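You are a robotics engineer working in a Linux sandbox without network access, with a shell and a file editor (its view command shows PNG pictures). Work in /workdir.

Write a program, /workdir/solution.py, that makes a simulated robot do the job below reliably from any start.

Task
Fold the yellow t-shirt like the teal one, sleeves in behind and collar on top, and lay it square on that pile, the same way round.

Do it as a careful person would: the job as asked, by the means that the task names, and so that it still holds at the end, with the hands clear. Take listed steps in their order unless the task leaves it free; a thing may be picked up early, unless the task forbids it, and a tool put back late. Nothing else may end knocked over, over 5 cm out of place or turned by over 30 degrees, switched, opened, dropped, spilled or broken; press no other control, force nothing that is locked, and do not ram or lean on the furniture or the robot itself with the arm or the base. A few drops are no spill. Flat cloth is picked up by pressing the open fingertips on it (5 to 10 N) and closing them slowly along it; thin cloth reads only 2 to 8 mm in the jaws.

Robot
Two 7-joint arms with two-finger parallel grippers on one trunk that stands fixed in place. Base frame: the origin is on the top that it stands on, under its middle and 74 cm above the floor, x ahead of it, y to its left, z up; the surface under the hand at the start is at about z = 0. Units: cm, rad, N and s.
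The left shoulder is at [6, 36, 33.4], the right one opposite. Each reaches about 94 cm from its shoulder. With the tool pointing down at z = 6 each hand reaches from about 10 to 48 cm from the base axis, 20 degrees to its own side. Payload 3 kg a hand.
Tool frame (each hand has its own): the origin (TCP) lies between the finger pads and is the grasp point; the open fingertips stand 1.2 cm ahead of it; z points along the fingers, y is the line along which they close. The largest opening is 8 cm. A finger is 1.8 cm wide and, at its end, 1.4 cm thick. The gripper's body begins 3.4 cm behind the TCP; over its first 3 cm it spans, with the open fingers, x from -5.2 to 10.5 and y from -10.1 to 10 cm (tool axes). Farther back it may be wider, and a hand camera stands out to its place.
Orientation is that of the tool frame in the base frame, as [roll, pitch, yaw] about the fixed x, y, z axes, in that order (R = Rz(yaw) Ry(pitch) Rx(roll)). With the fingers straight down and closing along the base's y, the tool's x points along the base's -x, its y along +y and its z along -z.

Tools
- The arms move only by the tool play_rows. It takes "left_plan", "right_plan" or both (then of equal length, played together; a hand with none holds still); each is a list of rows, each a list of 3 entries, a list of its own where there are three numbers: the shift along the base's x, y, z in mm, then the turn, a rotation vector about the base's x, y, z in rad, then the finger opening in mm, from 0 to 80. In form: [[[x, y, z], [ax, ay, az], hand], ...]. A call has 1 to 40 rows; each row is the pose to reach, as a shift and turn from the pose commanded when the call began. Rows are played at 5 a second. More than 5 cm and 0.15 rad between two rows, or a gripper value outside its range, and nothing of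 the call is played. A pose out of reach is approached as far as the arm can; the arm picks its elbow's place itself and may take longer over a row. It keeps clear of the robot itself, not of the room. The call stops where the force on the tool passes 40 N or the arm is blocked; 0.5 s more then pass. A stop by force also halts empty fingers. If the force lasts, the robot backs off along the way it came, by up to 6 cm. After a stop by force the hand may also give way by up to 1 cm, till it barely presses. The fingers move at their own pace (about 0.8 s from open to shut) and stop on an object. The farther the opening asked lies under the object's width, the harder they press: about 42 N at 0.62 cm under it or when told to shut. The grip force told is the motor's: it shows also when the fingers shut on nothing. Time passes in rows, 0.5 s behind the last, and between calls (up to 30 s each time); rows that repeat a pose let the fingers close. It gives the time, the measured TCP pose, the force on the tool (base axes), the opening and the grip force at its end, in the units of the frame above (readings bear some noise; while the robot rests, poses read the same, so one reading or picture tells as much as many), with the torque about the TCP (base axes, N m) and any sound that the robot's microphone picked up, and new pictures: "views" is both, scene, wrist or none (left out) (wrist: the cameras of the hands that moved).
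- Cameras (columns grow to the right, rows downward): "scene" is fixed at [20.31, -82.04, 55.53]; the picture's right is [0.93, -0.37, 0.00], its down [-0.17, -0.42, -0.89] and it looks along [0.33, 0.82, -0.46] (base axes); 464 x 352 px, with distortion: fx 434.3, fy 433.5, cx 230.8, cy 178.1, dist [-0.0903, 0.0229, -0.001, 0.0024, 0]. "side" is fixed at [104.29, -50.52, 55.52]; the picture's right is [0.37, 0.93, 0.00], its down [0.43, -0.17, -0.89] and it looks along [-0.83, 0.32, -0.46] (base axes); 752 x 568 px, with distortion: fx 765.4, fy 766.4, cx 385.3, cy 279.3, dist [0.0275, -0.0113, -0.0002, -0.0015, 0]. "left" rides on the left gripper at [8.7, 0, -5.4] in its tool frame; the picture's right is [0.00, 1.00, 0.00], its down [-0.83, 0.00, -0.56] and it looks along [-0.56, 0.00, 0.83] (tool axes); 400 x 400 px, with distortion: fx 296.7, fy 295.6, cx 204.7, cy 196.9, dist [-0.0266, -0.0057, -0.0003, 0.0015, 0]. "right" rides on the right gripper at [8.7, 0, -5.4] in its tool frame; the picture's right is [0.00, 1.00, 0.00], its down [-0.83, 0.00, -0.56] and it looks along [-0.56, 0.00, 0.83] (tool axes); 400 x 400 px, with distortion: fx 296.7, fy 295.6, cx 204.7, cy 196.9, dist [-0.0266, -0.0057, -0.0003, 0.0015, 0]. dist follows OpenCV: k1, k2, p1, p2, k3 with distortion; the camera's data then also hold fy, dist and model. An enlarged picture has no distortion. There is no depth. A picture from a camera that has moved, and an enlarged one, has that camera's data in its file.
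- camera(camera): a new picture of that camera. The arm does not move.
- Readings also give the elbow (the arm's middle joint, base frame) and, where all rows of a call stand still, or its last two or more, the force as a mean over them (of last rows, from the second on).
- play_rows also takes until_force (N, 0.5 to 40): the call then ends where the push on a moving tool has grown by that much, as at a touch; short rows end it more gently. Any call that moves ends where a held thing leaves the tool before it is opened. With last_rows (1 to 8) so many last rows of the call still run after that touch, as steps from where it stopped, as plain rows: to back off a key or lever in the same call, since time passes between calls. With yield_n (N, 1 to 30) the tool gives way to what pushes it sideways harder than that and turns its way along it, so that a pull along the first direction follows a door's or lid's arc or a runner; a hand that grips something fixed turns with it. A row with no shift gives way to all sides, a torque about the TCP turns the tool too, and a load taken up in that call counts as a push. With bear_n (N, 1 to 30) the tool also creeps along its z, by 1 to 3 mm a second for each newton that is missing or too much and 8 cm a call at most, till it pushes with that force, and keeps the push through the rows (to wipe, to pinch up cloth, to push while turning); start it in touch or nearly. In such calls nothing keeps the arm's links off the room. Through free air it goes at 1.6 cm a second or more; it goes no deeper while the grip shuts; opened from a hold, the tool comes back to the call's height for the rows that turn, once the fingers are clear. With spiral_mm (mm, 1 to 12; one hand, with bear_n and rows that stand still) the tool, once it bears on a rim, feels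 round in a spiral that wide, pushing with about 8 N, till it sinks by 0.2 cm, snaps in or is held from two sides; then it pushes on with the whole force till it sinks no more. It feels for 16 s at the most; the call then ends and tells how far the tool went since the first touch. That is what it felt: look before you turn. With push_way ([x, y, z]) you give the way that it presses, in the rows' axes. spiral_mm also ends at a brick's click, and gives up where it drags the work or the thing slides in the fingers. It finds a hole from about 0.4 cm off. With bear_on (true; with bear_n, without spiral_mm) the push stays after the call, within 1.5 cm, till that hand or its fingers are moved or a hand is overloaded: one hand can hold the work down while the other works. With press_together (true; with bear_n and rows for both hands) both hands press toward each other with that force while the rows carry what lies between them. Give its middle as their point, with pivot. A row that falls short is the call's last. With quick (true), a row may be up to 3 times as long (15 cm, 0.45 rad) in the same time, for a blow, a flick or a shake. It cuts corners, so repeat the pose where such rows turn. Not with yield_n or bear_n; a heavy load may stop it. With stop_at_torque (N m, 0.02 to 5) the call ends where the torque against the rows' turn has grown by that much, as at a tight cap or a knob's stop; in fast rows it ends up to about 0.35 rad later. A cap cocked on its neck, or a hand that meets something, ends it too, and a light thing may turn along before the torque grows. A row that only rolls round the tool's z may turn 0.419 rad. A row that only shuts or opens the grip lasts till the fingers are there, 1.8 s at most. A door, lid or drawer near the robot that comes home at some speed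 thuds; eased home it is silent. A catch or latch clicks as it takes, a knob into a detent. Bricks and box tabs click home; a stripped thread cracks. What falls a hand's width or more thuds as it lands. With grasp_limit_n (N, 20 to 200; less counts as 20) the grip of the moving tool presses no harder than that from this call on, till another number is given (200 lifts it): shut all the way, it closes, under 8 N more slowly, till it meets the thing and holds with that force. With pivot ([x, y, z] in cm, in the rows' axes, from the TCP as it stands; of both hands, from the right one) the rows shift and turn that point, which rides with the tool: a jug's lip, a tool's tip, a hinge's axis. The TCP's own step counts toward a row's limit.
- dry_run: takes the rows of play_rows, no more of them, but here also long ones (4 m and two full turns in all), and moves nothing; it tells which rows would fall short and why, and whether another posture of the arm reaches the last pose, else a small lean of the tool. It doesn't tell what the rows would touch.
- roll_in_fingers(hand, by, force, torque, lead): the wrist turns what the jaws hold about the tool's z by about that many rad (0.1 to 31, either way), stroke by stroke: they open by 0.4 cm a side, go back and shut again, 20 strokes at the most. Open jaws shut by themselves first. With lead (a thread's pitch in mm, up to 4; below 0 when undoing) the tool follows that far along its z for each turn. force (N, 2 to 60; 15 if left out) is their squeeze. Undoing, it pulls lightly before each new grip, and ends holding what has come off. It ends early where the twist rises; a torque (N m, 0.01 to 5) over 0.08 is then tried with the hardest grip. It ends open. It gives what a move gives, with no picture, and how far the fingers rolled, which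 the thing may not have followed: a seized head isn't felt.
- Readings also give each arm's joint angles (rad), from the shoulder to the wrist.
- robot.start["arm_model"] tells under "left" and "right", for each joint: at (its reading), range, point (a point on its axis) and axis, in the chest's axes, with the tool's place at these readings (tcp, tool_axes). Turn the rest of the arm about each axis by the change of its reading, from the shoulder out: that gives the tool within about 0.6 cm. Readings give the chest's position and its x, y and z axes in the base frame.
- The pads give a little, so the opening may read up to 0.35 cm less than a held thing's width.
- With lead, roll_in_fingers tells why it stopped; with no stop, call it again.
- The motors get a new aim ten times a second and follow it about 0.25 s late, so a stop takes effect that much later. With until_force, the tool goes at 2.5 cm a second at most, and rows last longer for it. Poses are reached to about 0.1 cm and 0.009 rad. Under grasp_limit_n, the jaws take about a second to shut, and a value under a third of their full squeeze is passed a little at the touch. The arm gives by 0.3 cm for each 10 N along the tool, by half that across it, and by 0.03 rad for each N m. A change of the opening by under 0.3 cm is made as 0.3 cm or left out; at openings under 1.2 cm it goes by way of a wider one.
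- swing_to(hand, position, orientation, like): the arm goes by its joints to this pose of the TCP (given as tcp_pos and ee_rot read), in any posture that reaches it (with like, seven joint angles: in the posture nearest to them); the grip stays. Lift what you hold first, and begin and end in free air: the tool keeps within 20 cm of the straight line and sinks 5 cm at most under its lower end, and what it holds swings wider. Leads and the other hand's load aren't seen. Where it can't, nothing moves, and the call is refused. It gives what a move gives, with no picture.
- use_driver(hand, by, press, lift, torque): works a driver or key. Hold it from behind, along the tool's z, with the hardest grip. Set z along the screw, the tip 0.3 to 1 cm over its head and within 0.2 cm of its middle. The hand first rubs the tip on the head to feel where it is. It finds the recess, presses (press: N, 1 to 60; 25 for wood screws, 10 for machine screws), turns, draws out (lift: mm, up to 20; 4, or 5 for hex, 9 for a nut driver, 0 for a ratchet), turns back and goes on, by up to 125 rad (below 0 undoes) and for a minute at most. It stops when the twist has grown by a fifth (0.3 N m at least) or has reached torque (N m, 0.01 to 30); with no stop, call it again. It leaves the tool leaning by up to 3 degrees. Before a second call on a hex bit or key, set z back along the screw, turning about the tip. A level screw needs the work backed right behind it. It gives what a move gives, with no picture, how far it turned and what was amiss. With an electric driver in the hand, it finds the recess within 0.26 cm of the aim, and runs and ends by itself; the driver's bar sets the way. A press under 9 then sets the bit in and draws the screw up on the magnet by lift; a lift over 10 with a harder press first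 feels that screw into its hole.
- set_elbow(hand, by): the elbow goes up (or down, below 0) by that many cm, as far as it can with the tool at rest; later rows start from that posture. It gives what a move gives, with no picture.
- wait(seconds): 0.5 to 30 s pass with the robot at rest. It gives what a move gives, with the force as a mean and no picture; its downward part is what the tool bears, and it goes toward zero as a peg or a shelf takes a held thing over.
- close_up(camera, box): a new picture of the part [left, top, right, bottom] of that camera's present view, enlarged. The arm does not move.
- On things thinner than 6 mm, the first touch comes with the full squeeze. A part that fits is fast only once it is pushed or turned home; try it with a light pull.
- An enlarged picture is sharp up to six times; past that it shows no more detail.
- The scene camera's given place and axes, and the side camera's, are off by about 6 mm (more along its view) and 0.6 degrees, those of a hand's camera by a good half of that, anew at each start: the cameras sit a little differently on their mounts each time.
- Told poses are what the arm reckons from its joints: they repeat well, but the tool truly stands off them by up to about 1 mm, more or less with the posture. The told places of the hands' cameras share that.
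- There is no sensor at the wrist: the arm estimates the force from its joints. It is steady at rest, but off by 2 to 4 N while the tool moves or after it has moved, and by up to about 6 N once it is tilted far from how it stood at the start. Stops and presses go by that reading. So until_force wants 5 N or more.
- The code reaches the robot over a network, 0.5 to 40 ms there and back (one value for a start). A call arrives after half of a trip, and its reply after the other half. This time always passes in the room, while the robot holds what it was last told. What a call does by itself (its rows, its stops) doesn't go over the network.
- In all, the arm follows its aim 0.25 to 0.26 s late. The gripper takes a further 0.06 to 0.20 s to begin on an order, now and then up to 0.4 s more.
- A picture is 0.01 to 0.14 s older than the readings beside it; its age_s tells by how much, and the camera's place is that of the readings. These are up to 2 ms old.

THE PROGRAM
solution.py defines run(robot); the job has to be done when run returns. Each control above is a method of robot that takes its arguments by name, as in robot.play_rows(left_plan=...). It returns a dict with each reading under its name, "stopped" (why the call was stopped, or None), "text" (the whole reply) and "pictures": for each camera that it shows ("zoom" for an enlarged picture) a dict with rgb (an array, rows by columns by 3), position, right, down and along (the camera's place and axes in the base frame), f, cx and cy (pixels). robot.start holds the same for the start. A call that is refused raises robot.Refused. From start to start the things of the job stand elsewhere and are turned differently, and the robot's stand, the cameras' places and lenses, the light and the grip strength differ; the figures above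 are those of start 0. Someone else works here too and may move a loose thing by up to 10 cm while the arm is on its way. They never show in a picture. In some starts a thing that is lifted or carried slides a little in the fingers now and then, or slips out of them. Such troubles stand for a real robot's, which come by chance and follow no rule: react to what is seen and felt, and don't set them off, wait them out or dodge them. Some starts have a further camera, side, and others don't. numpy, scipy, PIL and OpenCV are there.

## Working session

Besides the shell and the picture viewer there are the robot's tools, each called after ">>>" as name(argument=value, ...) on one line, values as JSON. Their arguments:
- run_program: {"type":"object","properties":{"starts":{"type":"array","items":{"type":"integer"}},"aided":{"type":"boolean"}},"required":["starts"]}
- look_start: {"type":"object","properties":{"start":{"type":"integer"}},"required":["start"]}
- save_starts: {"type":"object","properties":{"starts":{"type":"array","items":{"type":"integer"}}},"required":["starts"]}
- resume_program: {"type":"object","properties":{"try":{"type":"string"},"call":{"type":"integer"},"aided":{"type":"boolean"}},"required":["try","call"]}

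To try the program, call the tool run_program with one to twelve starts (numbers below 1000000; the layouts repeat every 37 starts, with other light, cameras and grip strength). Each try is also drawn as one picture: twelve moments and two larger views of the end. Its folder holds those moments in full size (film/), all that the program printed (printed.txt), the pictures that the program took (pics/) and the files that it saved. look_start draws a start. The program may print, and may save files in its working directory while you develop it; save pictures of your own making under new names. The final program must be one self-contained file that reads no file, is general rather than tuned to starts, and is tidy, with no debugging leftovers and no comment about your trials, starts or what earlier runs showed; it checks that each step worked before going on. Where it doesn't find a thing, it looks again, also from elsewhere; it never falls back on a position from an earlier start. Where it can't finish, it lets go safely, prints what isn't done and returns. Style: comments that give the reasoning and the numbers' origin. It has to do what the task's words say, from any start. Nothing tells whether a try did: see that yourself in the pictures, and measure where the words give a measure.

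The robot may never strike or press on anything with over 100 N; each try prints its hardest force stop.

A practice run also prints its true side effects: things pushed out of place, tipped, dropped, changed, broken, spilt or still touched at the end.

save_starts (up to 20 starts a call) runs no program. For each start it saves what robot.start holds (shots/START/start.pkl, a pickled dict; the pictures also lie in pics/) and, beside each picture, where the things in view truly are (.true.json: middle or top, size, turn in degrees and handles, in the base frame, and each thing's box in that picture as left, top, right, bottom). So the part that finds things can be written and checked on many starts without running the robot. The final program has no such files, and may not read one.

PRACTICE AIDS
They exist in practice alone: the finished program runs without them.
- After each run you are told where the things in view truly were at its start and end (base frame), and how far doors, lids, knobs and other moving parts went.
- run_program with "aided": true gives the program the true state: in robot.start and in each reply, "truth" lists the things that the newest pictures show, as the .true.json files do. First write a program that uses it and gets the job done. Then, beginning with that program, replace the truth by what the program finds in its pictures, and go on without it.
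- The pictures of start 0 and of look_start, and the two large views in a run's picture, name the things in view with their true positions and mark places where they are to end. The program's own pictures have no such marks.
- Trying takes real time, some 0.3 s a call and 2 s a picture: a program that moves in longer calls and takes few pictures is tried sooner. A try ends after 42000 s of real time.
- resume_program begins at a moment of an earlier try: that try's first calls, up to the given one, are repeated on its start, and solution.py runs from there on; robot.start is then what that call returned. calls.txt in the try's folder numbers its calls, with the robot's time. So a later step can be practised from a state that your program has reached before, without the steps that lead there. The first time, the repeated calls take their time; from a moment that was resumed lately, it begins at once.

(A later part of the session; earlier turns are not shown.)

```bash
cd /workdir; sed -n 1,420p dev/g_job.py
```

```text
# ---------------------------------------------------------------------------------------------------------------------
# The job
# ---------------------------------------------------------------------------------------------------------------------

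# The whole job takes about 300 s, so a fresh start is only worth making while a good deal more than that is left.
LAST_FRESH_START = 800
TIME_LIMIT = 1200
MOST_STEPS = 200
# The flat shirt covers 1480 square cm and its print about 40. With more than 15 of that in view, the front is up.
PRINT_IN_VIEW = 15
# A way to take the shirt for a lay: where and how each hand pinches, the lay's tracks and site, and a cost to add.
Option = collections.namedtuple('Option', 'grips pinches tracks site cost')


class Job(Worker):
    """Looks at the shirt, does the step that its stage calls for, and looks again.

    `home` is where the pile was found and `waiting` where it stands during the folding. `lays` are those made since
    the shirt was last shaken out, `shakes` the parts that it was shaken out by since the last of them.
    """

    def __init__(self, robot):
        super().__init__(robot)
        self.stage, self.centre, self.heading, self.berth = 'open', None, 0.0, None
        self.home = self.waiting = self.seat = None
        self.lays, self.shakes, self.tried = [], [], collections.Counter()
        # A refused call, or an outline that the geometry cannot use, is dealt with like any other setback.
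        self.setbacks = (Setback, robot.Refused, ValueError, IndexError)

    # Finding things

    def survey(self):
        """Look over the whole table from high up, from three pairs of places if need be. Gives the shirt's shape."""
        for x, y, z in ((33, 24, 72), (24, 36, 70), (42, 24, 64)):
            self.swing({h: camera_pose(np.array([x, y * SIDE[h], z]), [x + 7, y * SIDE[h]]) for h in HANDS})
            pics = [self.picture(h) for h in HANDS]
            LOG.truth(LOG.last, 'SURVEY')
            if not self.room:
                for k, h in enumerate(HANDS):  # Between the robot's feet there is sure to be table.
                    gains = colour_gains(pics[k], np.pad(patch(range(16), SIDE[h] * np.arange(9, 23)), ((0, 0), (0, 1))))
                    pics[k], self.gains[h] = balanced(pics[k], gains), gains * self.gains[h]
                LOG('gains', *self.gains.values())
                flaw, pile = min((find_pile([pic], (35, 28 * SIDE[h])) for h, pic in zip(HANDS, pics)), key=lambda f: f[0])
                if flaw > 0.6:
                    continue
                self.room, self.home, self.waiting = Room(*find_table(pics), pile), pile, pile
                LOG('room', flaw, self.room.edges, pile.origin, round(np.degrees(pile.angle)))
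            shape = max((Shape(pics, (35, y), self.cloth_height) for y in (-20, 25)), key=lambda s: s.area)
            if shape.area > 100:
                self.centre = shape.points.mean(0)
                return shape
        raise Lost('the yellow shirt was not found' if self.room else 'the pile was not found')

    def cloth_height(self, xy):
        """The height of the shirt's outline, which grows with its layers."""
        if self.stage in ('landed', 'home'):
            return np.full(xy.shape[:-1], PILE_TOP + 1.3)
        return self.room.height(xy) + dict(strip=1.0, packet=1.7).get(self.stage, 0.5)

    def see_shirt(self):
        """Measure the shirt where it should be; look again if it is at the view's rim, and everywhere if it is gone."""
        on_pile = self.stage in ('landed', 'home')
        for _ in range(2):
            pics = self.watch_pile(self.centre) if on_pile else self.look(self.centre)
            LOG.truth(LOG.last, 'LOOK ' + self.stage)
            if not on_pile:
                self.follow_pile(pics)
            shape = Shape(pics, self.centre, self.cloth_height)
            if shape.area < 100:
                return self.survey()
            before, self.centre = self.centre, shape.points.mean(0)
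            if length(self.centre - before) < 15:
                break
        LOG('area', round(shape.area), 'print', shape.printed)
        return shape

    def make_room(self, shape):
        """Leave the pile where it is if the four kinds of lay have easy sites; otherwise slide it to where they do."""
        rated = []
        for room in waiting_rooms(self.room):
            if room is self.room or shape.inside(way_of(self.home, room.pile)).max() < 0:
                room.docks = find_docks(room, self.home)
                cost = sum(least_cost(room, kind) for kind in ('side', 'hem', 'shoulders'))
                cost += np.mean([least_cost(room, 'wide', [h]) for h in HANDS])
                LOG('waiting', self.home.local(room.pile.origin), cost)
                rated.append((cost + 0.5 * (room is not self.room), room))
                if cost < 7.5:
                    break
        self.room = min(rated, key=lambda r: r[0])[1]
        self.waiting, self.room.pile = self.room.pile, self.home
        if self.waiting is not self.home:
            self.move_bare_pile(self.waiting)

    # Opening the shirt

    def inset(self, usual):
        """How far inside the cloth's edge to pinch: further in after each pinch that came up empty."""
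        return usual + 0.4 * min(self.empty_pinches, 3)

    def carry_plan(self, grips, pinches, tracks, cost, note, twist_cost):
        """A plan for a whole pinch, carry and lay; short carries that keep the cloth off the robot's feet are liked."""
        tracks = carried(grips, tracks)
        cost += 0.3 * worry(self.room.off_robot(swept({h: track[1:5] for h, track in tracks.items()})).min())
        cost += 0.003 * length(tracks['left'][4] - tracks['left'][1])
        return Plan(self.room, facing(tracks), pinches, cost, note, twist_cost=twist_cost)

    def lay_plans(self, options):
        """Plans for the 30 likeliest options that have footing for their pinches and do not cross the arms."""
        options = [o for o in options if direction(o.grips['left'] - o.grips['right'])[1] > -0.75
                   and min(self.room.footing(o.grips[h][:2]) for h in o.pinches) > 0.7]
        options.sort(key=lambda o: o.site.total + o.cost + min(reach_cost(o.grips) / 2, 5))
        return [self.carry_plan(grips, pinches, {h: self.room.over_pile(site.frame(track)) for h, track in tracks.items()},
                                site.cost + cost, site, 0.4) for grips, pinches, tracks, site, cost in options[:30]]

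    def cone_plans(self, spot, heading, part, side):
        """Plans to hang the shirt from one spot, 55 cm up, which is clear of the table, and to trail it for the other hand.

        If it is known which part is held (and, for a cuff, on which side), the hands are chosen to suit the later lays.
        """
        plans = []
        for holder in self.holding or HANDS:
            sleeve_hand = OTHER[holder] if part == 'hem' else holder
            later = least_cost(self.room, 'wide', [sleeve_hand])
            if side:
                later += least_cost(self.room, 'shoulders', [holder if side > 0 else OTHER[holder]])
            pinches, twists = ({}, (0,)) if self.holding else ({holder: AT_TIP}, TWISTS[:5] + (np.pi,))
            for site in sites(self.room, 'cone', holder)[:6]:
                high, low = site.frame(site.lay.tracks[holder][:2])
                middle = [middle_yaw(holder, xy) for xy in (spot, high)]
                first, last = middle + wrap(np.array([heading, site.frame.angle + np.pi]) - middle)
                track = [(*spot, first), (*(spot + 0.15 * (high - spot))[:2], max(24, spot[2]), first),
                         (*(spot + high)[:2] / 2, 50, (first + last) / 2), (*high[:2], 55, last), (*low, last)]
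                plans.append(Plan(self.room, {holder: track}, pinches, site.cost + later, (site.frame, sleeve_hand), twists))
        return plans

    def shake_out(self, shape, spot, heading, part, side=0):
        """Hang the shirt from one spot, take its lowest tip with the other hand, and lay it out wide between the two.

        From wherever it hangs, the lowest tip is a cuff or a hem corner; and from one of those, it is the far one.
        """
        stops, (frame, sleeve_hand) = self.take(shape, self.cone_plans(spot, heading, part, side))
        self.stage, self.centre = 'open', frame([0, 15])
        self.shakes = [part] if self.lays else self.shakes + [part]
        self.lays, self.tried = [], collections.Counter(held=part == 'held')
        self.lift(*stops)

        holder, = self.holding
        held = self.arms.now(holder)[:3]
        shape = Shape(self.watch(OTHER[holder], frame([0, 6]), 40), frame([0, 6]), self.cloth_height)
        LOG.truth(LOG.last, 'WATCH cone')
        points = shape.grid.xy[shape.depth > self.inset(1.0)]
        points = points[(length(points - frame([0, 4])) < 20) & (self.room.footing(points) > 1)]
        if not len(points):
            self.put_down()
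            raise Setback('the trailing tip is out of reach')
        grips = {holder: held, OTHER[holder]: self.room.spot(points[length(points - held[:2]).argmax()])}
        options = [Option(grips, {OTHER[holder]: AT_SEAM}, site.lay.tracks, site, 0) for site in sites(self.room, 'wide', sleeve_hand)]
        stops, site = self.take(shape, self.lay_plans(options))
        LOG('WIDE', site.frame.origin, round(np.degrees(site.frame.angle)), site.frame.sign, 'sleeve hand', sleeve_hand, 'laycost', site.lay.cost)
        self.centre = site.frame([0, -15])
        self.carry_and_lay(stops, feel=2.0)

    def shoulder_grip(self, shape, top, x):
        return self.room.spot(top([x, np.clip(shape.extent(top, 1, [x], 1)[0], -5.5, -1) - self.inset(1.3)]))

    def lay_on_side(self, shape, tops, corners):
        """The first fold. It needs the shirt face up, four fifths open, and straight along one fold line."""
        options = []
        is_open = shape.area > 1150 and shape.printed > PRINT_IN_VIEW
        for flaw, collar, hem in find_flat_sides(shape, clean(corners) if is_open else []):
            grips = self.shoulder_grip(shape, collar, SHOULDER[0]), self.room.spot(hem([HEM_FOLD[0], -43 + self.inset(1.4)]))
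            chord = length((grips[0] - grips[1])[:2])
            LOG('  side', collar.sign, 'flaw', flaw, 'chord', chord, 'inside', shape.inside(grips[0][:2]))
            # A lay by the hem leaves the shirt as flat as it gets, so after one, a fair match has to do.
            if shape.inside(grips[0][:2]) > 0.8 and (flaw < 0.33 and abs(chord - CHORD) < 1.3 or 'hem' in self.lays):
                flaw += 0.25 * all(top.sign != collar.sign for _, top in tops)  # A side with a flat sleeve is the better.
                options += [Option(pair(hand, *grips), {hand: AT_SEAM, OTHER[hand]: AT_OPEN_HEM},
                                   pair(hand, *side_tracks(site.lay.drag, chord + STRETCH)), site, 2 * flaw)
                            for hand in HANDS for site in sites(self.room, 'side', hand) if site.frame.sign != collar.sign]
        stops, site = self.take(shape, self.lay_plans(options))
        self.stage, self.berth, self.centre, self.heading = 'side', site.frame, site.frame([-3, -20]), site.frame.angle
        self.lays.append('side')
        LOG('SIDE berth', site.frame([0, -21.5]), round(np.degrees(site.frame.angle)), site.frame.sign, 'drag', site.lay.drag, 'last True')
        self.carry_and_lay(stops)

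    def end_options(self, kind, grips, span, up):
        """Options to lay the shirt face up; one that is face down is turned over by swapping the grips' tracks."""
        return [Option(pair(hand, *grips[::1 if up else -1]), dict.fromkeys(HANDS, AT_CORNER if kind == 'hem' else AT_SEAM),
                       pair(hand, *end_tracks(kind, (span + STRETCH) / 2, site.lay.drag)), site, 0)
                for hand in HANDS for site in sites(self.room, kind, hand)]

    def lay_by_end(self, shape, kind, options, feel):
        """Straight after a shake-out, another is better than an awkward lay; the more have been made, the less so."""
        limit = least_cost(self.room, kind) + (9 if self.lays else 1.2 + len(self.shakes))
        plans = self.lay_plans(options)
        LOG('  limit', kind, limit, min([plan.cost for plan in plans] + [99])) if plans else None
        stops, site = self.take(shape, [plan for plan in plans if plan.cost < limit])
        self.centre = site.frame([0, -21])
        self.lays.append(kind)
        LOG('END LAY', kind, self.centre, round(np.degrees(site.frame.angle)), 'drag', site.lay.drag)
        self.carry_and_lay(stops, feel, sweep=kind == 'hem')

    def lay_by_hem(self, shape, tops, corners):
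        """The hem is two corners in line (within 11 degrees), 32.6 cm apart or a little less where it is wavy."""
        options, up = [], shape.printed > PRINT_IN_VIEW
        is_repeat = up and self.lays[-1:] == ['hem']
        for a, b in itertools.permutations([] if is_repeat else corners, 2):
            frame = Frame(b.apex, bearing(a.apex - b.apex) + np.pi / 2)
            in_line = all(frame.axes[1] @ sum(c.edges) > 0.7 and abs(c.edges @ frame.axes[0]).max() > 0.982 for c in (a, b))
            if in_line and 27.5 < length(a.apex - b.apex) < 33.5 and clean([a, b]):
                grips = [self.room.spot(c.apex + self.inset(1.3) * sum(c.edges)) for c in (a, b)]
                options += self.end_options('hem', grips, 2 * (HALF_OUTLINE[10, 0] - self.inset(1.3)), up)
        self.lay_by_end(shape, 'hem', options, 0.8)

    def lay_by_shoulders(self, shape, tops, corners):
        """Each shoulder is pinched as far out as its seam lies free, from 11 down to 7.5 cm off the middle."""
        options = []
        if tops and self.lays[-1:] != ['shoulders']:
            top = Frame(tops[0][1].origin, tops[0][1].angle)
            xs = np.arange(11, 7, -0.5)
            seam = np.interp(xs, *HALF_OUTLINE[:8].T)
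            flat = [way * xs[(shape.inside(top(np.c_[way * (xs + 1), seam - 1.8])) > 0.3)
                             & (shape.extent(top, 1, way * xs, 1) < seam + 2.5)] for way in (1, -1)]
            LOG('  shoulders', [x[:1] for x in flat], 'up', face_up(shape, top))
            if all(len(x) for x in flat):
                grips = [self.shoulder_grip(shape, top, x[0]) for x in flat]
                options = self.end_options('shoulders', grips, length((grips[0] - grips[1])[:2]), face_up(shape, top))
        self.lay_by_end(shape, 'shoulders', options, 0)

    def shake_grips(self, shape, tops, corners):
        """Spots to hang the shirt from, as (place, heading, part, side): cuffs, then hem corners, then any lobe.

        Parts that were tried lately, and spots that were only just let go of, would give the same result; they go last.
        """
        lobes = shape.lobes(self.room)
        if not self.shakes:  # A heap's longest lobe is mostly the hem; the lobe next to it is likelier to be a sleeve.
            others = [lobe for lobe in lobes[1:] if lobe[0] > 0.8 * lobes[1][0]]
            lobes = sorted(others, key=lambda lobe: length(lobe[1] - lobes[0][1])) + lobes
        if 'side' in self.lays:  # A spoilt fold comes undone best from its collar end.
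            lobes.sort(key=lambda lobe: -lobe[1] @ unit(self.heading))
        grips = [(top(CUFF), bearing(top([0, -25]) - top(CUFF)), 'cuff', top.sign * (1 if face_up(shape, top) else -1))
                 for flaw, top in tops if flaw < 0.37]
        grips += [(c.apex + self.inset(1.3) * sum(c.edges), bearing(sum(c.edges)), 'hem', 0) for c in clean(corners)]
        grips += [(spot + self.inset(0) * unit(heading), heading, f'lobe {k}', 0) for k, (_, spot, heading) in enumerate(lobes)]
        return sorted((grip for grip in grips if self.room.footing(grip[0]) > 1.2),
                      key=lambda grip: self.shakes[1:][-3:].count(grip[2]) + (not self.lays and length(self.let_go - grip[0]).min() < 7))

    def open_out(self, shape):
        """Make the most advanced lay that the shirt's shape allows, or else shake it out; also after four lays in vain."""
        tops = find_tops(shape)
        # With less than a third of the shirt in view, or near a cuff, a corner is not the hem's.
        corners = [c for c in shape.corners() if c.flaw < 1.5 * CLEAN_CORNER and shape.area > 480
                   and all(length(c.apex - top(CUFF)) > 11 for _, top in tops)]
        LOG('tops', [(round(f, 2), t.sign) for f, t in tops], 'corners', [(round(float(c.flaw), 2), c.apex.round(1).tolist()) for c in shape.corners()[:4]])
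        for lay in (self.lay_on_side, self.lay_by_hem, self.lay_by_shoulders):
            attempt = lay.__name__, len(self.lays)
            if len(self.lays) < 4 and 'side' not in self.lays and self.tried[attempt] < 3:
                self.tried[attempt] += 1
                try:
                    return lay(shape, tops, corners)
                except NoWay:
                    LOG('NoWay', lay.__name__)
                    continue
        grips = self.shake_grips(shape, tops, corners)
        skip = self.tried['shake'] // 2 % max(len(grips), 1)  # Each spot gets two goes.
        self.tried['shake'] += 1
        for spot, heading, part, side in (grips[skip:] + grips[:skip])[:4]:
            try:
                LOG('CONE', spot, part, side)
                return self.shake_out(shape, self.room.spot(spot), heading, part, side)
            except NoWay:
                if self.holding:
                    raise
        raise Setback('no part of the shirt is in reach')

    # Folding and stacking. Each step first checks the result of the one before, and gives False if that is no good.

    def fold(self, shape, tracks, pinch, stage, sweep):
        tracks = [with_sweep(track, np.append(sweep, 0)) for track in tracks]
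        stops, _ = self.take(shape, [Plan(self.room, facing(pair(hand, *tracks)), dict.fromkeys(HANDS, pinch),
                                          twist_cost=FOLD_TWIST_COST) for hand in HANDS])
        self.stage = stage
        self.lift(*at_speed(stops[:-1], 15))
        self.release(HANDS, stops[-1] if any(sweep) else None)

    def fold_far_side(self, shape):
        """Fold the open side over by its cuff and hem corner, if the shirt is face down and all edges lie within 2 cm."""
        far = [top for flaw, top in find_tops(shape) if top.sign != self.berth.sign and flaw < 0.45]
        if not far or face_up(shape, far[0]):
            return False
        flaw, frame = fit(shape, FLAT_SIDE, far[0])
        neck = frame([frame.local(far[0].origin)[0], 0])
        frame = Frame(neck, bearing(neck - frame([0, -43])), frame.sign)
        ys = np.arange(-39, -5, 3)
        near = -shape.extent(frame, 0, ys, -1) - fold_line(ys)
        bottom = shape.extent(frame, 1, np.arange(-5, 14, 3), -1) + 43.3
        side = shape.extent(frame, 0, ys[:7], 1) - 16.5
        cuff = shape.tip(far[0](CUFF), frame.axes[0] + 0.25 * frame.axes[1], 3.5, self.room, self.inset(0.9))
        hem = shape.tip(frame(HEM_CORNER), frame.axes[0] - frame.axes[1], 6, self.room, self.inset(1.0))
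        LOG('half-laid flaw', flaw, 'worst', abs(np.r_[near, bottom, side]).max(), 'near', near.round(1), 'bottom', bottom.round(1), 'far', side.round(1))
        if cuff is None or hem is None or abs(np.r_[near, bottom, side]).max() > 2.0:
            return False
        # Each pinch goes to its mirror image. The fold's roll and the pinch take up cloth, so the mirror lies 1.3 cm
        # (0.8 at the hem) outside the fold line; it gives a little way where the first fold came out wide.
        mirrors = FOLDS[1] + 1.3 - 0.2 * near[-4:].mean(), FOLDS[0] + 0.8 - 0.2 * near[:4].mean()
        tracks = []
        for spot, mirror, end_z in zip((cuff, hem), mirrors, (3.5, 3.0)):
            (x, y), z = frame.local(spot), self.room.spot(spot)[2]
            tracks.append(frame(arc((x, y), (2 * mirror - x - 0.5 * (z - 1.5), y), z, end_z)))
        self.centre, self.heading = frame([0, -21]), frame.angle
        self.fold(shape, tracks, AT_SEAM, 'strip', np.zeros(2))
        return True

    def fold_in_half(self, shape):
        """Fold the hem up to the shoulders, if the strip has its collar in the middle and its edges within 2.5 cm."""
        frame = squared(shape, self.heading)
        frame = Frame(frame([0, shape.extent(frame, 1, [0], 1)[0] + 1.3]), frame.angle)
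        flaw, collar = fit(shape, COLLAR, frame)
        ys = np.arange(-40, -5, 3)
        edges = np.array([way * shape.extent(frame, 0, ys, way) for way in (1, -1)])
        bottom = shape.extent(frame, 1, (1, -1) * (edges[:, 0] - 1.8), -1)
        LOG('strip collar', flaw, frame.local(collar.origin), wrap(collar.angle - frame.angle), 'edges', edges.round(1), 'bottom', bottom)
        if (flaw > 0.4 or abs(frame.local(collar.origin)[0]) > 2
                or abs(edges - fold_line(ys)).max() > 2.5 or abs(bottom + 43).max() > 4):
            return False
        # The hem is let go 8 cm short of the top, and the fingers sweep on to brush its curl flat. That leaves it hidden
        # behind the shoulders, and the packet as long as the pile.
        tracks = []
        for way, edge, y in zip((1, -1), edges[:, 0], bottom + self.inset(1.1)):
            track = arc((way * (edge - self.inset(0.8)), y), (way * (edges[:, 0].mean() - 0.8), -50.3 - y), 1.5, 4.2)
            tracks.append(frame(track + np.outer([0, 1, 1, 1, 0.6], [way * SPREAD, 0, 0])))
        self.centre = frame([0, -11])
        self.fold(shape, tracks, AT_STRIP, 'packet', 3.5 * frame.axes[1])
        return True

    def packet_grips(self, shape, frame, size):
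        """The pinches at the two ends of the packet's fold, their x on the pile, and how much hangs from them."""
        y = shape.extent(frame, 1, [-6, 6], -1).mean() + self.inset(1.6)
        xs = np.array([shape.extent(frame, 0, [y + 1], way)[0] - way * self.inset(1.3) for way in (1, -1)])
        grips = pair(corner_hand(self.room), *(self.room.spot(frame([x, y])) for x in xs))
        return grips, -xs - np.sign(xs) * SPREAD / 2, size[1] / 2 - y

    def transfer(self, shape):
        """Lay the packet on the pile, if it has about the right size, is face down, and is not on the pile already.

        The pile is first brought within reach of both hands, if need be, and measured afresh.
        """
        frame, size = measure_packet(shape, self.heading)
        if abs(size - [2 * FOLDS[1], 21]).max() > 3.5 or shape.printed > 1.5 or self.room.off_pile(frame.origin) < 5:
            return False
        grips, xs, hang = self.packet_grips(shape, frame, size)
        dock = best_dock(self.room, shape.outline, grips, 9)[1]
        if self.tried['docking'] < (1 if dock is self.room.pile else 2):
            self.tried['docking'] += 1
            self.move_bare_pile(dock)
            return True
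        plan = self.carry_plan(grips, dict.fromkeys(HANDS, AT_PACKET), landing(self.room, xs, hang), 0, None, CARRY_TWIST_COST)
        stops, _ = self.take(shape, [plan])
        LOG('TRANSFER')
        self.stage, self.centre, self.heading = 'landed', self.room.pile.origin, self.room.pile.angle
        self.carry_and_lay(stops, speeds=(17, 14, 10))  # Slower than the other lays, so that the layers do not swing apart.
        return True

    def check_landing(self, shape):
        """Accept a neat packet that is face up; while there is plenty of time, only with a margin for measuring error."""
        pile = self.room.pile
        limit = 0.92 if self.arms.reading['time_s'] < LAST_FRESH_START / 2 else 1
        if untidiness(shape, pile) > limit or not face_up(shape, Frame(pile([0, PILE_HALF[1]]), pile.angle)):
            return False
        packet = measure_packet(shape, pile.angle)[0]  # It now hides the pile, which is followed by its seat under it.
        self.stage, self.seat = 'home', Frame(packet.local(pile.origin), pile.angle - packet.angle)
        return self.bring_home(shape)

    def bring_home(self, shape):
        """Push the pile back to within 2.5 cm of its place, half of what is allowed, and see that the packet is unspoilt.

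        The limit is wider than for the landing, since the pile's own place is no longer seen.
        """
        packet = measure_packet(shape, self.room.pile.angle)[0]
        self.room.pile = Frame(packet(self.seat.origin), packet.angle + self.seat.angle)
        LOG('HOME', self.home.local(self.room.pile.origin), np.degrees(wrap(self.room.pile.angle - self.home.angle)), untidiness(shape, self.room.pile))
        if length(self.room.pile.origin - self.home.origin) < 2.5:
            self.stage = 'done' if untidiness(shape, self.room.pile) < 1.25 else 'open'
        else:
            self.push_pile(self.home, loaded=True)
            self.centre = self.room.pile.origin
        return True

    # Going on, and giving up

    def late(self):
        return self.arms.reading['time_s'] > LAST_FRESH_START

    def put_down(self):
        """Lower what is held to just above the pile's height, over the place that it was meant for, and let go."""
        for hand in list(self.holding):
            self.arms.move({hand: np.r_[self.centre, PILE_TOP + 4, self.arms.now(hand)[3:]]})
        self.release(list(self.holding))

    def recover(self):
        """Free the hands after a setback. Cloth that hangs high or beyond the table is never just dropped.

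        One hand keeps it, and goes straight on to shake it out; if that has failed before, it puts it down.
        """
        self.holding = {h for h in self.holding if self.arms.width(h) > EMPTY}
        aloft = [h for h in self.holding if self.arms.now(h)[2] > 16 or self.room.inside_edge(self.arms.now(h)[:2]) < 0]
        keeper = max(aloft, key=lambda h: self.room.free(self.arms.now(h)[:2]), default=None)
        self.release([h for h in HANDS if h != keeper and (self.arms.grip[h] < 50 or self.arms.now(h)[2] < 12)])
        if keeper and not self.late() and not self.tried['held']:
            self.tried['held'] += 1
            now = self.arms.now(keeper)
            self.shake_out(None, now[:3], now[3], 'held')
        self.put_down()

    def step(self, shape):
        """Do the stage's step, or else repeat the one before it (a slip may have undone it), or else open the shirt anew."""
        steps = dict(side=[self.fold_far_side], strip=[self.fold_in_half, self.fold_far_side],
                     packet=[self.transfer, self.fold_in_half], landed=[self.check_landing, self.transfer],
```

```bash
cd /workdir; sed -n 420,480p dev/g_job.py; cat dev/z_run.py; cat tmp/ed.py
```

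```text
                     packet=[self.transfer, self.fold_in_half], landed=[self.check_landing, self.transfer],
                     home=[self.bring_home], open=[])
        self.tried[self.stage, len(self.lays)] += 1
        if self.tried[self.stage, len(self.lays)] < 7 and any(step(shape) for step in steps[self.stage]):
            return
        if self.stage == 'home':
            raise Lost('the shirt is on the pile, but pushing that back to its place failed')
        if self.late() and ('side' in self.lays or not self.lays):
            raise Lost('the shirt is not folded neatly on the pile, and there is no time to begin again')
        self.stage = 'open'
        if length(self.room.pile.origin - self.waiting.origin) > 9 and self.tried['clearing'] < 2:  # Still at its dock.
            self.tried['clearing'] += 1
            self.push_pile(self.waiting, loaded=True)
        else:
            self.open_out(shape)

    def work(self):
        shape = self.survey()
        for _ in range(MOST_STEPS):
            if self.arms.reading['time_s'] > TIME_LIMIT:
                break
            try:
                if shape is None:
                    self.recover()
                elif not self.room.docks:
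                    self.make_room(shape)
                    if self.waiting is self.home:  # Nothing has moved, so the shape still holds.
                        continue
                else:
                    self.step(shape)
                if self.stage == 'done':
                    return
                shape = self.see_shirt()
            except self.setbacks as why:
                LOG('SETBACK', why, '' if isinstance(why, Setback) else 'FAILED ' + __import__('traceback').format_exc()[-900:])
                self.tried[self.stage, len(self.lays)] += isinstance(why, NoWay)  # That is less likely to mend by itself.
                shape = None
        raise Lost('time ran out before the shirt lay folded on the pile')

    def tidy_up(self):
        """Put down what is held and leave the pile where it was found. Tells whether that worked."""
        self.tried['held'] += 1
        for _ in range(4):
            try:
                self.recover()
                if length(self.room.pile.origin - self.home.origin) < 3:
                    return True
                self.push_pile(self.home, loaded=True)
            except self.setbacks:
                continue
        return False

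    def run(self):
        try:
            self.work()
            LOG('END done')
        except Lost as why:
            print('Not done:', why)
            LOG('END lost', why)
            if self.room and not self.tidy_up():
                print('Not done: the pile is not back in its place')


def run(robot):
    Job(robot).run()
import sys
def rep(f,*pairs):
    p=f'/workdir/dev/{f}.py'; s=open(p).read()
    for a,b in zip(pairs[::2],pairs[1::2]):
        assert s.count(a)==1,(f,s.count(a),a[:80])
        s=s.replace(a,b)
    open(p,'w').write(s)
def between(f,a,b,new):
    p=f'/workdir/dev/{f}.py'; s=open(p).read()
    assert s.count(a)==1,(f,s.count(a),a[:80])
    i=s.index(a); j=s.index(b,i+1) if b else len(s)
    open(p,'w').write(s[:i]+new+s[j:])
```

```bash
cd /workdir; cat dev/e_see.py
```

```text
# ---------------------------------------------------------------------------------------------------------------------
# Seeing the shirt and the pile
# ---------------------------------------------------------------------------------------------------------------------

OUTLINE = along_edges(mirrored(HALF_OUTLINE), 0.6)
# Parts of the outline to match: one side with the collar, that side's top edge from collar to cuff, the collar alone,
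# and the end of the sleeve alone.
FLAT_SIDE = OUTLINE[OUTLINE[:, 0] > -5.8]
TOP_EDGE = FLAT_SIDE[(FLAT_SIDE[:, 1] > -8) | (FLAT_SIDE[:, 0] > 19)]
COLLAR = OUTLINE[(abs(OUTLINE[:, 0]) < 8.3) & (OUTLINE[:, 1] > -5)]
SLEEVE = OUTLINE[OUTLINE[:, 0] > np.where(OUTLINE[:, 1] > -12, 19.5, 17.3)]
# The seam under the collar, which dips this low only on the shirt's front.
NECKLINE = along_edges(np.array([(-2, -6.8), (0, -7.2), (2, -6.8), (3.7, -5.7), (5, -4)]), 0.3)
# `edges` are the two directions from the apex along the cloth. A flaw is a misfit in cm; a flat hem corner has about 0.3.
Corner = collections.namedtuple('Corner', 'flaw apex edges')
CLEAN_CORNER = 0.8


def is_print(rgb, saturation=0.3):
    """The red and green print on the chest. Only a high saturation tells its green from the table's."""
    h, s, v = hsv(rgb)
    return ((h < 20) | (h > 345) | ((h > 74) & (h < 150))) & (s > saturation) & (v > 0.1)


def is_shirt(rgb):
    return is_yellow(rgb) | is_print(rgb, 0.55)


def unhidden(pic):
    """The pixels that the hand's own open fingers, in the picture's lower corners, do not cover."""
    v, u = np.indices(pic['rgb'].shape[:2])
    return ((v - pic['cy']) / pic['f'] < 0.24) | (abs(u - pic['cx']) / pic['f'] < 0.3)


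def signed_distance(mask):
    return np.where(mask, ndimage.distance_transform_edt(mask) - 0.5, 0.5 - ndimage.distance_transform_edt(~mask))


class Shape:
    """A garment's footprint near `centre`, from pictures read at height z (a number, or a function of the place).

    `depth` maps the distance inside its outline, `printed` is the area of print that shows. The map's 0.25 cm cells
    are about one pixel wide.
    """

    def __init__(self, pics, centre, z, test=is_shirt):
        self.grid = grid = Grid(centre, 45, 0.25)
        self.pics, self.z = pics, z(grid.xy) if callable(z) else np.full((grid.n, grid.n), z)
        depths = []
        for pic in pics:
            vote = grid.sample(pic, np.where(test(pic['rgb']), 1, -1) * unhidden(pic), self.z)
            seen = abs(vote) > 1e-3
            if (vote > 0).any():  # Unseen cells copy the nearest seen one, so that the picture's rim is no edge.
                nearest = ndimage.distance_transform_edt(~seen, return_distances=False, return_indices=True)
                blob = ndimage.binary_fill_holes(ndimage.binary_opening(vote[tuple(nearest)] > 0, iterations=2))
                depths.append(np.where(ndimage.binary_closing(seen), signed_distance(blob) * grid.step, np.nan))
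        # Two views are averaged as far as the cameras' errors explain their difference (0.8 cm). More than that is
        # raised cloth, which a slanting view throws outward, so the smaller outline is the truer.
        low, high = (how.reduce(depths + [np.full_like(self.z, np.nan)]) for how in (np.fmin, np.fmax))
        both = np.nan_to_num(low + np.minimum(high - low, 0.8) / 2, nan=-1)
        self.mask = ndimage.binary_fill_holes(largest(ndimage.gaussian_filter(both, 1) > 0))
        self.points = grid.xy[self.mask]
        self.area = len(self.points) * grid.step ** 2
        self.depth = signed_distance(self.mask) * grid.step
        on_print = sum(grid.sample(p, is_print(p['rgb']), self.z) for p in pics) > 0.5
        self.printed = ((self.depth > 2) & on_print).sum() * grid.step ** 2
        self.outline = np.zeros((0, 2))
        if self.area:  # Anticlockwise, a point every 0.25 cm.
            ring = max(cv2.findContours(self.mask.astype(np.uint8), cv2.RETR_EXTERNAL, cv2.CHAIN_APPROX_NONE)[0], key=len)
            ring = ndimage.gaussian_filter1d(grid.origin + grid.step * ring[:, 0, ::-1], 1.0, axis=0, mode='wrap')
            self.outline = along_edges(ring if cv2.contourArea(ring.astype(np.float32), True) > 0 else ring[::-1], 0.25)

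    def inside(self, xy):
        return self.grid.read(self.depth, np.asarray(xy, float))

    def raised(self, xy):
        return np.concatenate([xy, self.grid.read(self.z, xy)[..., None]], -1)

    def extent(self, frame, axis, ats, way):
        """Where the cloth ends along one axis of a frame, going one way, at places on the other axis."""
        local = frame.local(self.points)
        return np.array([way * (way * local[abs(local[:, 1 - axis] - at) < 0.4, axis]).max(initial=-99) for at in ats])

    def tip(self, near, way, reach, room, inset):
        """The place to pinch that lies farthest along `way`, within `reach` of a point; None if there is none."""
        points = self.grid.xy[(self.depth > inset) & (length(self.grid.xy - near) < reach)]
        points = points[room.footing(points) > 1]
        return points[np.argmax(points @ way)] if len(points) else None

    def change(self, pic, spot):
        """The share of the ground round a spot where a new picture, above the fingers, disagrees with this shape.

        Cloth that has come counts half, since raised cloth seen from close by also looks like that.
        """
        near = Grid(spot, 7, 0.5)
        above_fingers = (np.indices(pic['rgb'].shape[:2])[0] - pic['cy']) / pic['f'] < 0.22
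        vote = near.sample(pic, np.where(is_shirt(pic['rgb']), 1, -1) * above_fingers, self.raised(near.xy)[..., 2])
        depth = self.inside(near.xy)
        gone, come = (((sign * depth > 1.5) & (sign * vote < -0.5)).mean() for sign in (1, -1))
        LOG('   still', gone, come)
        return max(gone, come / 2)

    def lobes(self, room):
        """Six places to pinch that stand out farthest from the heap's core, as (how far, place, heading inward)."""
        core = self.depth > min(4.5, 0.8 * self.depth.max())
        beyond, nearest = ndimage.distance_transform_edt(~core, return_indices=True)
        beyond = beyond * self.grid.step * (self.depth > 1.1) * (room.footing(self.grid.xy) > 1.3)
        found = []
        for _ in range(6):
            index = np.unravel_index(beyond.argmax(), beyond.shape)
            spot = self.grid.xy[index]
            found.append((beyond[index], spot, bearing(self.grid.xy[tuple(nearest[:, index[0], index[1]])] - spot)))
            beyond[length(self.grid.xy - spot) < 6] = 0
        return found

    def corners(self):
        """Places where two straight edges meet at about a right angle, best first.

        The edges are taken from 1.5 to 11 cm off the corner, which is longer than a cuff; so these are mostly the hem's.
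        """
        ring, found = self.outline, []
        arm = np.arange(6, 45)
        for i in range(len(ring)):
            lines = []
            for part in (ring[(i + arm) % len(ring)], ring[(i - arm) % len(ring)]):
                middle = part.mean(0)
                spread, axes = np.linalg.eigh(np.cov((part - middle).T))
                lines.append((middle, axes[:, 1] * np.sign(axes[:, 1] @ (middle - ring[i])), np.sqrt(abs(spread[0]))))
            (p, u, rough_u), (q, v, rough_v) = lines
            angle = np.arccos(np.clip(u @ v, -1, 1))
            if not 0.95 < angle < 2.0 or self.inside(ring[i] + 3 * (u + v)) < 1:
                continue
            apex = p + u * np.linalg.solve(np.c_[u, -v], q - p)[0]
            found.append(Corner(rough_u + rough_v + 0.3 * length(apex - ring[i]) + 0.6 * abs(angle - 1.5), apex, (u, v)))
        best = []
        for corner in sorted(found, key=lambda c: c.flaw):
            if all(length(corner.apex - other.apex) > 6 for other in best):
                best.append(corner)
        return best


def clean(corners):
    return [corner for corner in corners if corner.flaw < CLEAN_CORNER]


def fit(shape, points, frame):
    """Move a frame till its points lie on the shape's outline. Gives the flaw and the frame.

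    The flaw is the rms miss in cm, each capped at 1.2: a true match has 0.1 to 0.3, about the pixel size. An even
    offset of up to 0.7 cm is forgiven, since blur and the cloth's thickness swell an outline.
    """
    def misses(p):
        depth = shape.inside(Frame(p[:2], p[2] / 20, frame.sign)(points))
        return depth - np.clip(np.median(depth), -0.7, 0.7)

    # The angle is scaled by a 20 cm lever, to be like the other two unknowns.
    found = optimize.least_squares(misses, [*frame.origin, 20 * frame.angle], loss='cauchy', f_scale=0.6, max_nfev=40)
    flaw = float(np.sqrt(np.mean(np.minimum(np.square(found.fun), 1.44))))
    return flaw, Frame(found.x[:2], found.x[2] / 20, frame.sign)


def find_pile(pics, near):
    """The flaw and frame of the teal shirt. Its sloping shoulders and the dip of its collar tell which way round it is."""
    shape = Shape(pics, near, PILE_TOP - 0.4, is_teal)
    if shape.area <= 300:  # The whole of it has about 380 square cm.
        return np.inf, None
    middle, _, degrees = cv2.minAreaRect(shape.outline.astype(np.float32))
    return min((fit(shape, PILE_OUTLINE, Frame(middle, np.radians(degrees + 90 * k))) for k in range(4)), key=lambda f: f[0])


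def matches(shape, points, start, end):
    """The best few (flaw, frame) for a part of the shirt's outline, of either side, anywhere on a shape's outline.

    `start` and `end` are two of its corners, anticlockwise; every stretch that is as long as theirs is tried.
    """
    ring = shape.outline
    stretch = round(length(np.diff(HALF_OUTLINE[end:start + 1], axis=0)).sum() / 0.25)
    start, end = HALF_OUTLINE[[start, end]]
    for sign in (1, -1):
        other = np.roll(ring, -stretch * sign, 0)
        angles = np.pi / 2 + bearing(other - ring) - bearing((end - start) * [sign, 1])
        frames = [Frame(p - Frame((0, 0), a, sign)((start + end) / 2), a, sign)
                  for p, a in zip((ring + other)[::2] / 2, angles[::2])]
        rough = np.minimum(abs(shape.inside([f(points) for f in frames])), 2.5).mean(1)
        minima = np.flatnonzero(rough == ndimage.minimum_filter1d(rough, 11, mode='wrap'))
        for i in minima[np.argsort(rough[minima])[:3]]:
            yield fit(shape, points, frames[i])


def find_tops(shape):
    """(flaw, frame) wherever a collar, a shoulder and its sleeve lie flat, best first; +x points to that sleeve.

    If only the collar fits well, as when the sleeve is a little askew, the frame is the collar's.
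    """
    found = []
    for flaw, frame in matches(shape, TOP_EDGE, 7, 3):
        collar_flaw, own = fit(shape, COLLAR, frame)
        if flaw < 0.37:
            found.append((flaw, frame))
        elif flaw < 0.56 and collar_flaw < 0.23 and length(own.origin - frame.origin) < 2:
            found.append((flaw, own))
    return sorted(found, key=lambda f: f[0])


def find_sleeves(shape, limit=0.25):
    """(flaw, frame) wherever a sleeve sticks out flat, best first."""
    return sorted((match for match in matches(shape, SLEEVE, 8, 7) if match[0] < limit), key=lambda f: f[0])


def neckline_contrast(shape, frame):
    """How much darker than the cloth on both sides the front's neck seam is, along most of it (in log brightness)."""
    normal = direction(np.gradient(NECKLINE, axis=0)) @ [[0, 1], [-1, 0]]
    shifts = patch(np.arange(-1.2, 1.3, 0.2), np.arange(-1, 1.1, 0.2))[:, None]
    best = 0
    for pic in shape.pics:
        light = np.log(cv2.GaussianBlur(pic['rgb'].astype(np.float32).sum(-1), (0, 0), 0.6) + 1)
        outer, seam, inner = (cv2.remap(light, *project(pic, shape.raised(frame(NECKLINE + shifts + d * normal))), cv2.INTER_LINEAR)
                              for d in (-0.55, 0, 0.55))
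        dark = ndimage.uniform_filter1d(np.minimum(outer, inner) - seam, 5, axis=1)
        best = max(best, np.percentile(dark, 30, axis=1).max())
    return best


def face_up(shape, frame):
    """Whether the print shows or, as that may be covered, a neck seam that stands out of the grain."""
    return shape.printed > 1.5 or neckline_contrast(shape, frame) > 0.025


def hem_frame(corner, across, along):
    """The shirt's frame, if this is its +x hem corner and these edges are its hem and its side."""
    sign = np.sign(wrap(bearing(across) - bearing(along)))
    turned = Frame((0, 0), bearing(along + unit(bearing(across) - sign * np.pi / 2)), sign)
    return Frame(corner.apex - turned(HALF_OUTLINE[10]), turned.angle, sign)


def find_flat_sides(shape, corners):
    """(flaw, the collar's frame, the hem's frame) for each hem corner that has the collar where it belongs.

    The side's own sleeve need not lie flat, as it will hang free. A collar that fits poorly must be right on its place.
    """
    for corner in corners:
        for across, along in itertools.permutations(corner.edges):
            hem = hem_frame(corner, across, along)
            fits = [fit(shape, COLLAR, Frame(hem([x, 0]), hem.angle, hem.sign)) for x in (-3, 0, 3)]
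            for flaw, collar in sorted(fits, key=lambda f: f[0]):
                x, y = hem.local(collar.origin)
                LOG('   flat?', corner.apex, flaw, x, y, wrap(collar.angle - hem.angle)) if abs(x) < 8 and abs(y) < 8 else None
                turn = abs(wrap(collar.angle - hem.angle))
                if (flaw < 0.3 and -4 < x < 2.5 and abs(y) < 3 and turn < 0.3
                        or flaw < 0.47 and abs(x) < 1 and abs(y) < 1.5 and turn < 0.06):
                    yield flaw + 0.1 * abs(x), collar, hem
                    break


def squared(shape, heading):
    """A frame on the line midway between the sides of a strip or packet, pointing roughly along `heading`."""
    middle, _, degrees = cv2.minAreaRect(shape.outline.astype(np.float32))
    frame = Frame(middle, min(np.radians(degrees + 90 * np.arange(4)), key=lambda a: abs(wrap(a - heading))))
    reach = np.ptp(frame.local(shape.outline)[:, 1]) / 2
    ys = np.linspace(2.5 - reach, reach - 5, 10)  # Clear of the round corners and the sloping shoulders.
    slope, shift = np.polyfit(ys, (shape.extent(frame, 0, ys, 1) + shape.extent(frame, 0, ys, -1)) / 2, 1)
    return Frame(frame([shift, 0]), frame.angle - np.arctan(slope))


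def measure_packet(shape, heading):
    """A frame in the packet's middle, and its width and length."""
    frame = squared(shape, heading)
    local = frame.local(shape.outline)
    size = np.ptp(local, axis=0)
    frame = Frame(frame([0, local[:, 1].min() + size[1] / 2]), frame.angle)
    LOG('packet size', size, 'sides', *(shape.extent(frame, 0, np.linspace(-8, 7, 6), way).round(1) for way in (1, -1)), 'ends', *(shape.extent(frame, 1, np.arange(-7.5, 8, 2.5), way).round(1) for way in (1, -1)))
    return frame, size


def untidiness(shape, pile):
    """The landed packet's worst fault, as a share of what is allowed.

    The task allows 2.5 cm off the pile's edges and size, and 1.5 cm sticking out. "Square, with the collar in the
    middle" is taken as: the collar's outline shows, within a sixth of the width of the middle and 16 degrees of
    straight, and the packet is turned by 9 degrees at most.
    """
    both = Shape(shape.pics, pile.origin, PILE_TOP + 0.5, lambda rgb: is_teal(rgb) | is_shirt(rgb))
    own, whole = (np.percentile(pile.local(s.outline), (2, 98), axis=0) for s in (shape, both))
    off = max(abs(own - [-PILE_HALF, PILE_HALF]).max(), abs(whole - own).max())
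    size = abs(own[1] - own[0] - 2 * PILE_HALF).max()
    frame, span = measure_packet(shape, pile.angle)
    ats = np.outer(span[::-1] / 2 - 1, np.linspace(-1, 1, 30))
    sides = np.array([way * shape.extent(frame, axis, ats[axis], way) for axis in (0, 1) for way in (1, -1)])
    sides[2] -= np.interp(abs(ats[1]), *HALF_OUTLINE[:6].T)  # The collar's own outline is not sticking out.
    jut = (sides.max(1) - np.percentile(sides, 70, axis=1)).max()
    flaw, collar = min((fit(shape, COLLAR[abs(COLLAR[:, 0]) < 7], Frame(frame([x, span[1] / 2]), frame.angle))
                        for x in (-3, 0, 3)), key=lambda f: f[0])
    faults = [off / 2.5, size / 2.5, jut / 1.5, flaw / 0.45, abs(frame.local(collar.origin)[0]) / 3.2,
              abs(wrap(frame.angle - pile.angle)) / 0.16, abs(wrap(collar.angle - pile.angle)) / 0.28]
    LOG('LANDED own', own, 'whole', whole, 'off', off, 'size', own[1] - own[0], 'jut', jut, 'faults', np.array(faults))
    return max(faults)
```

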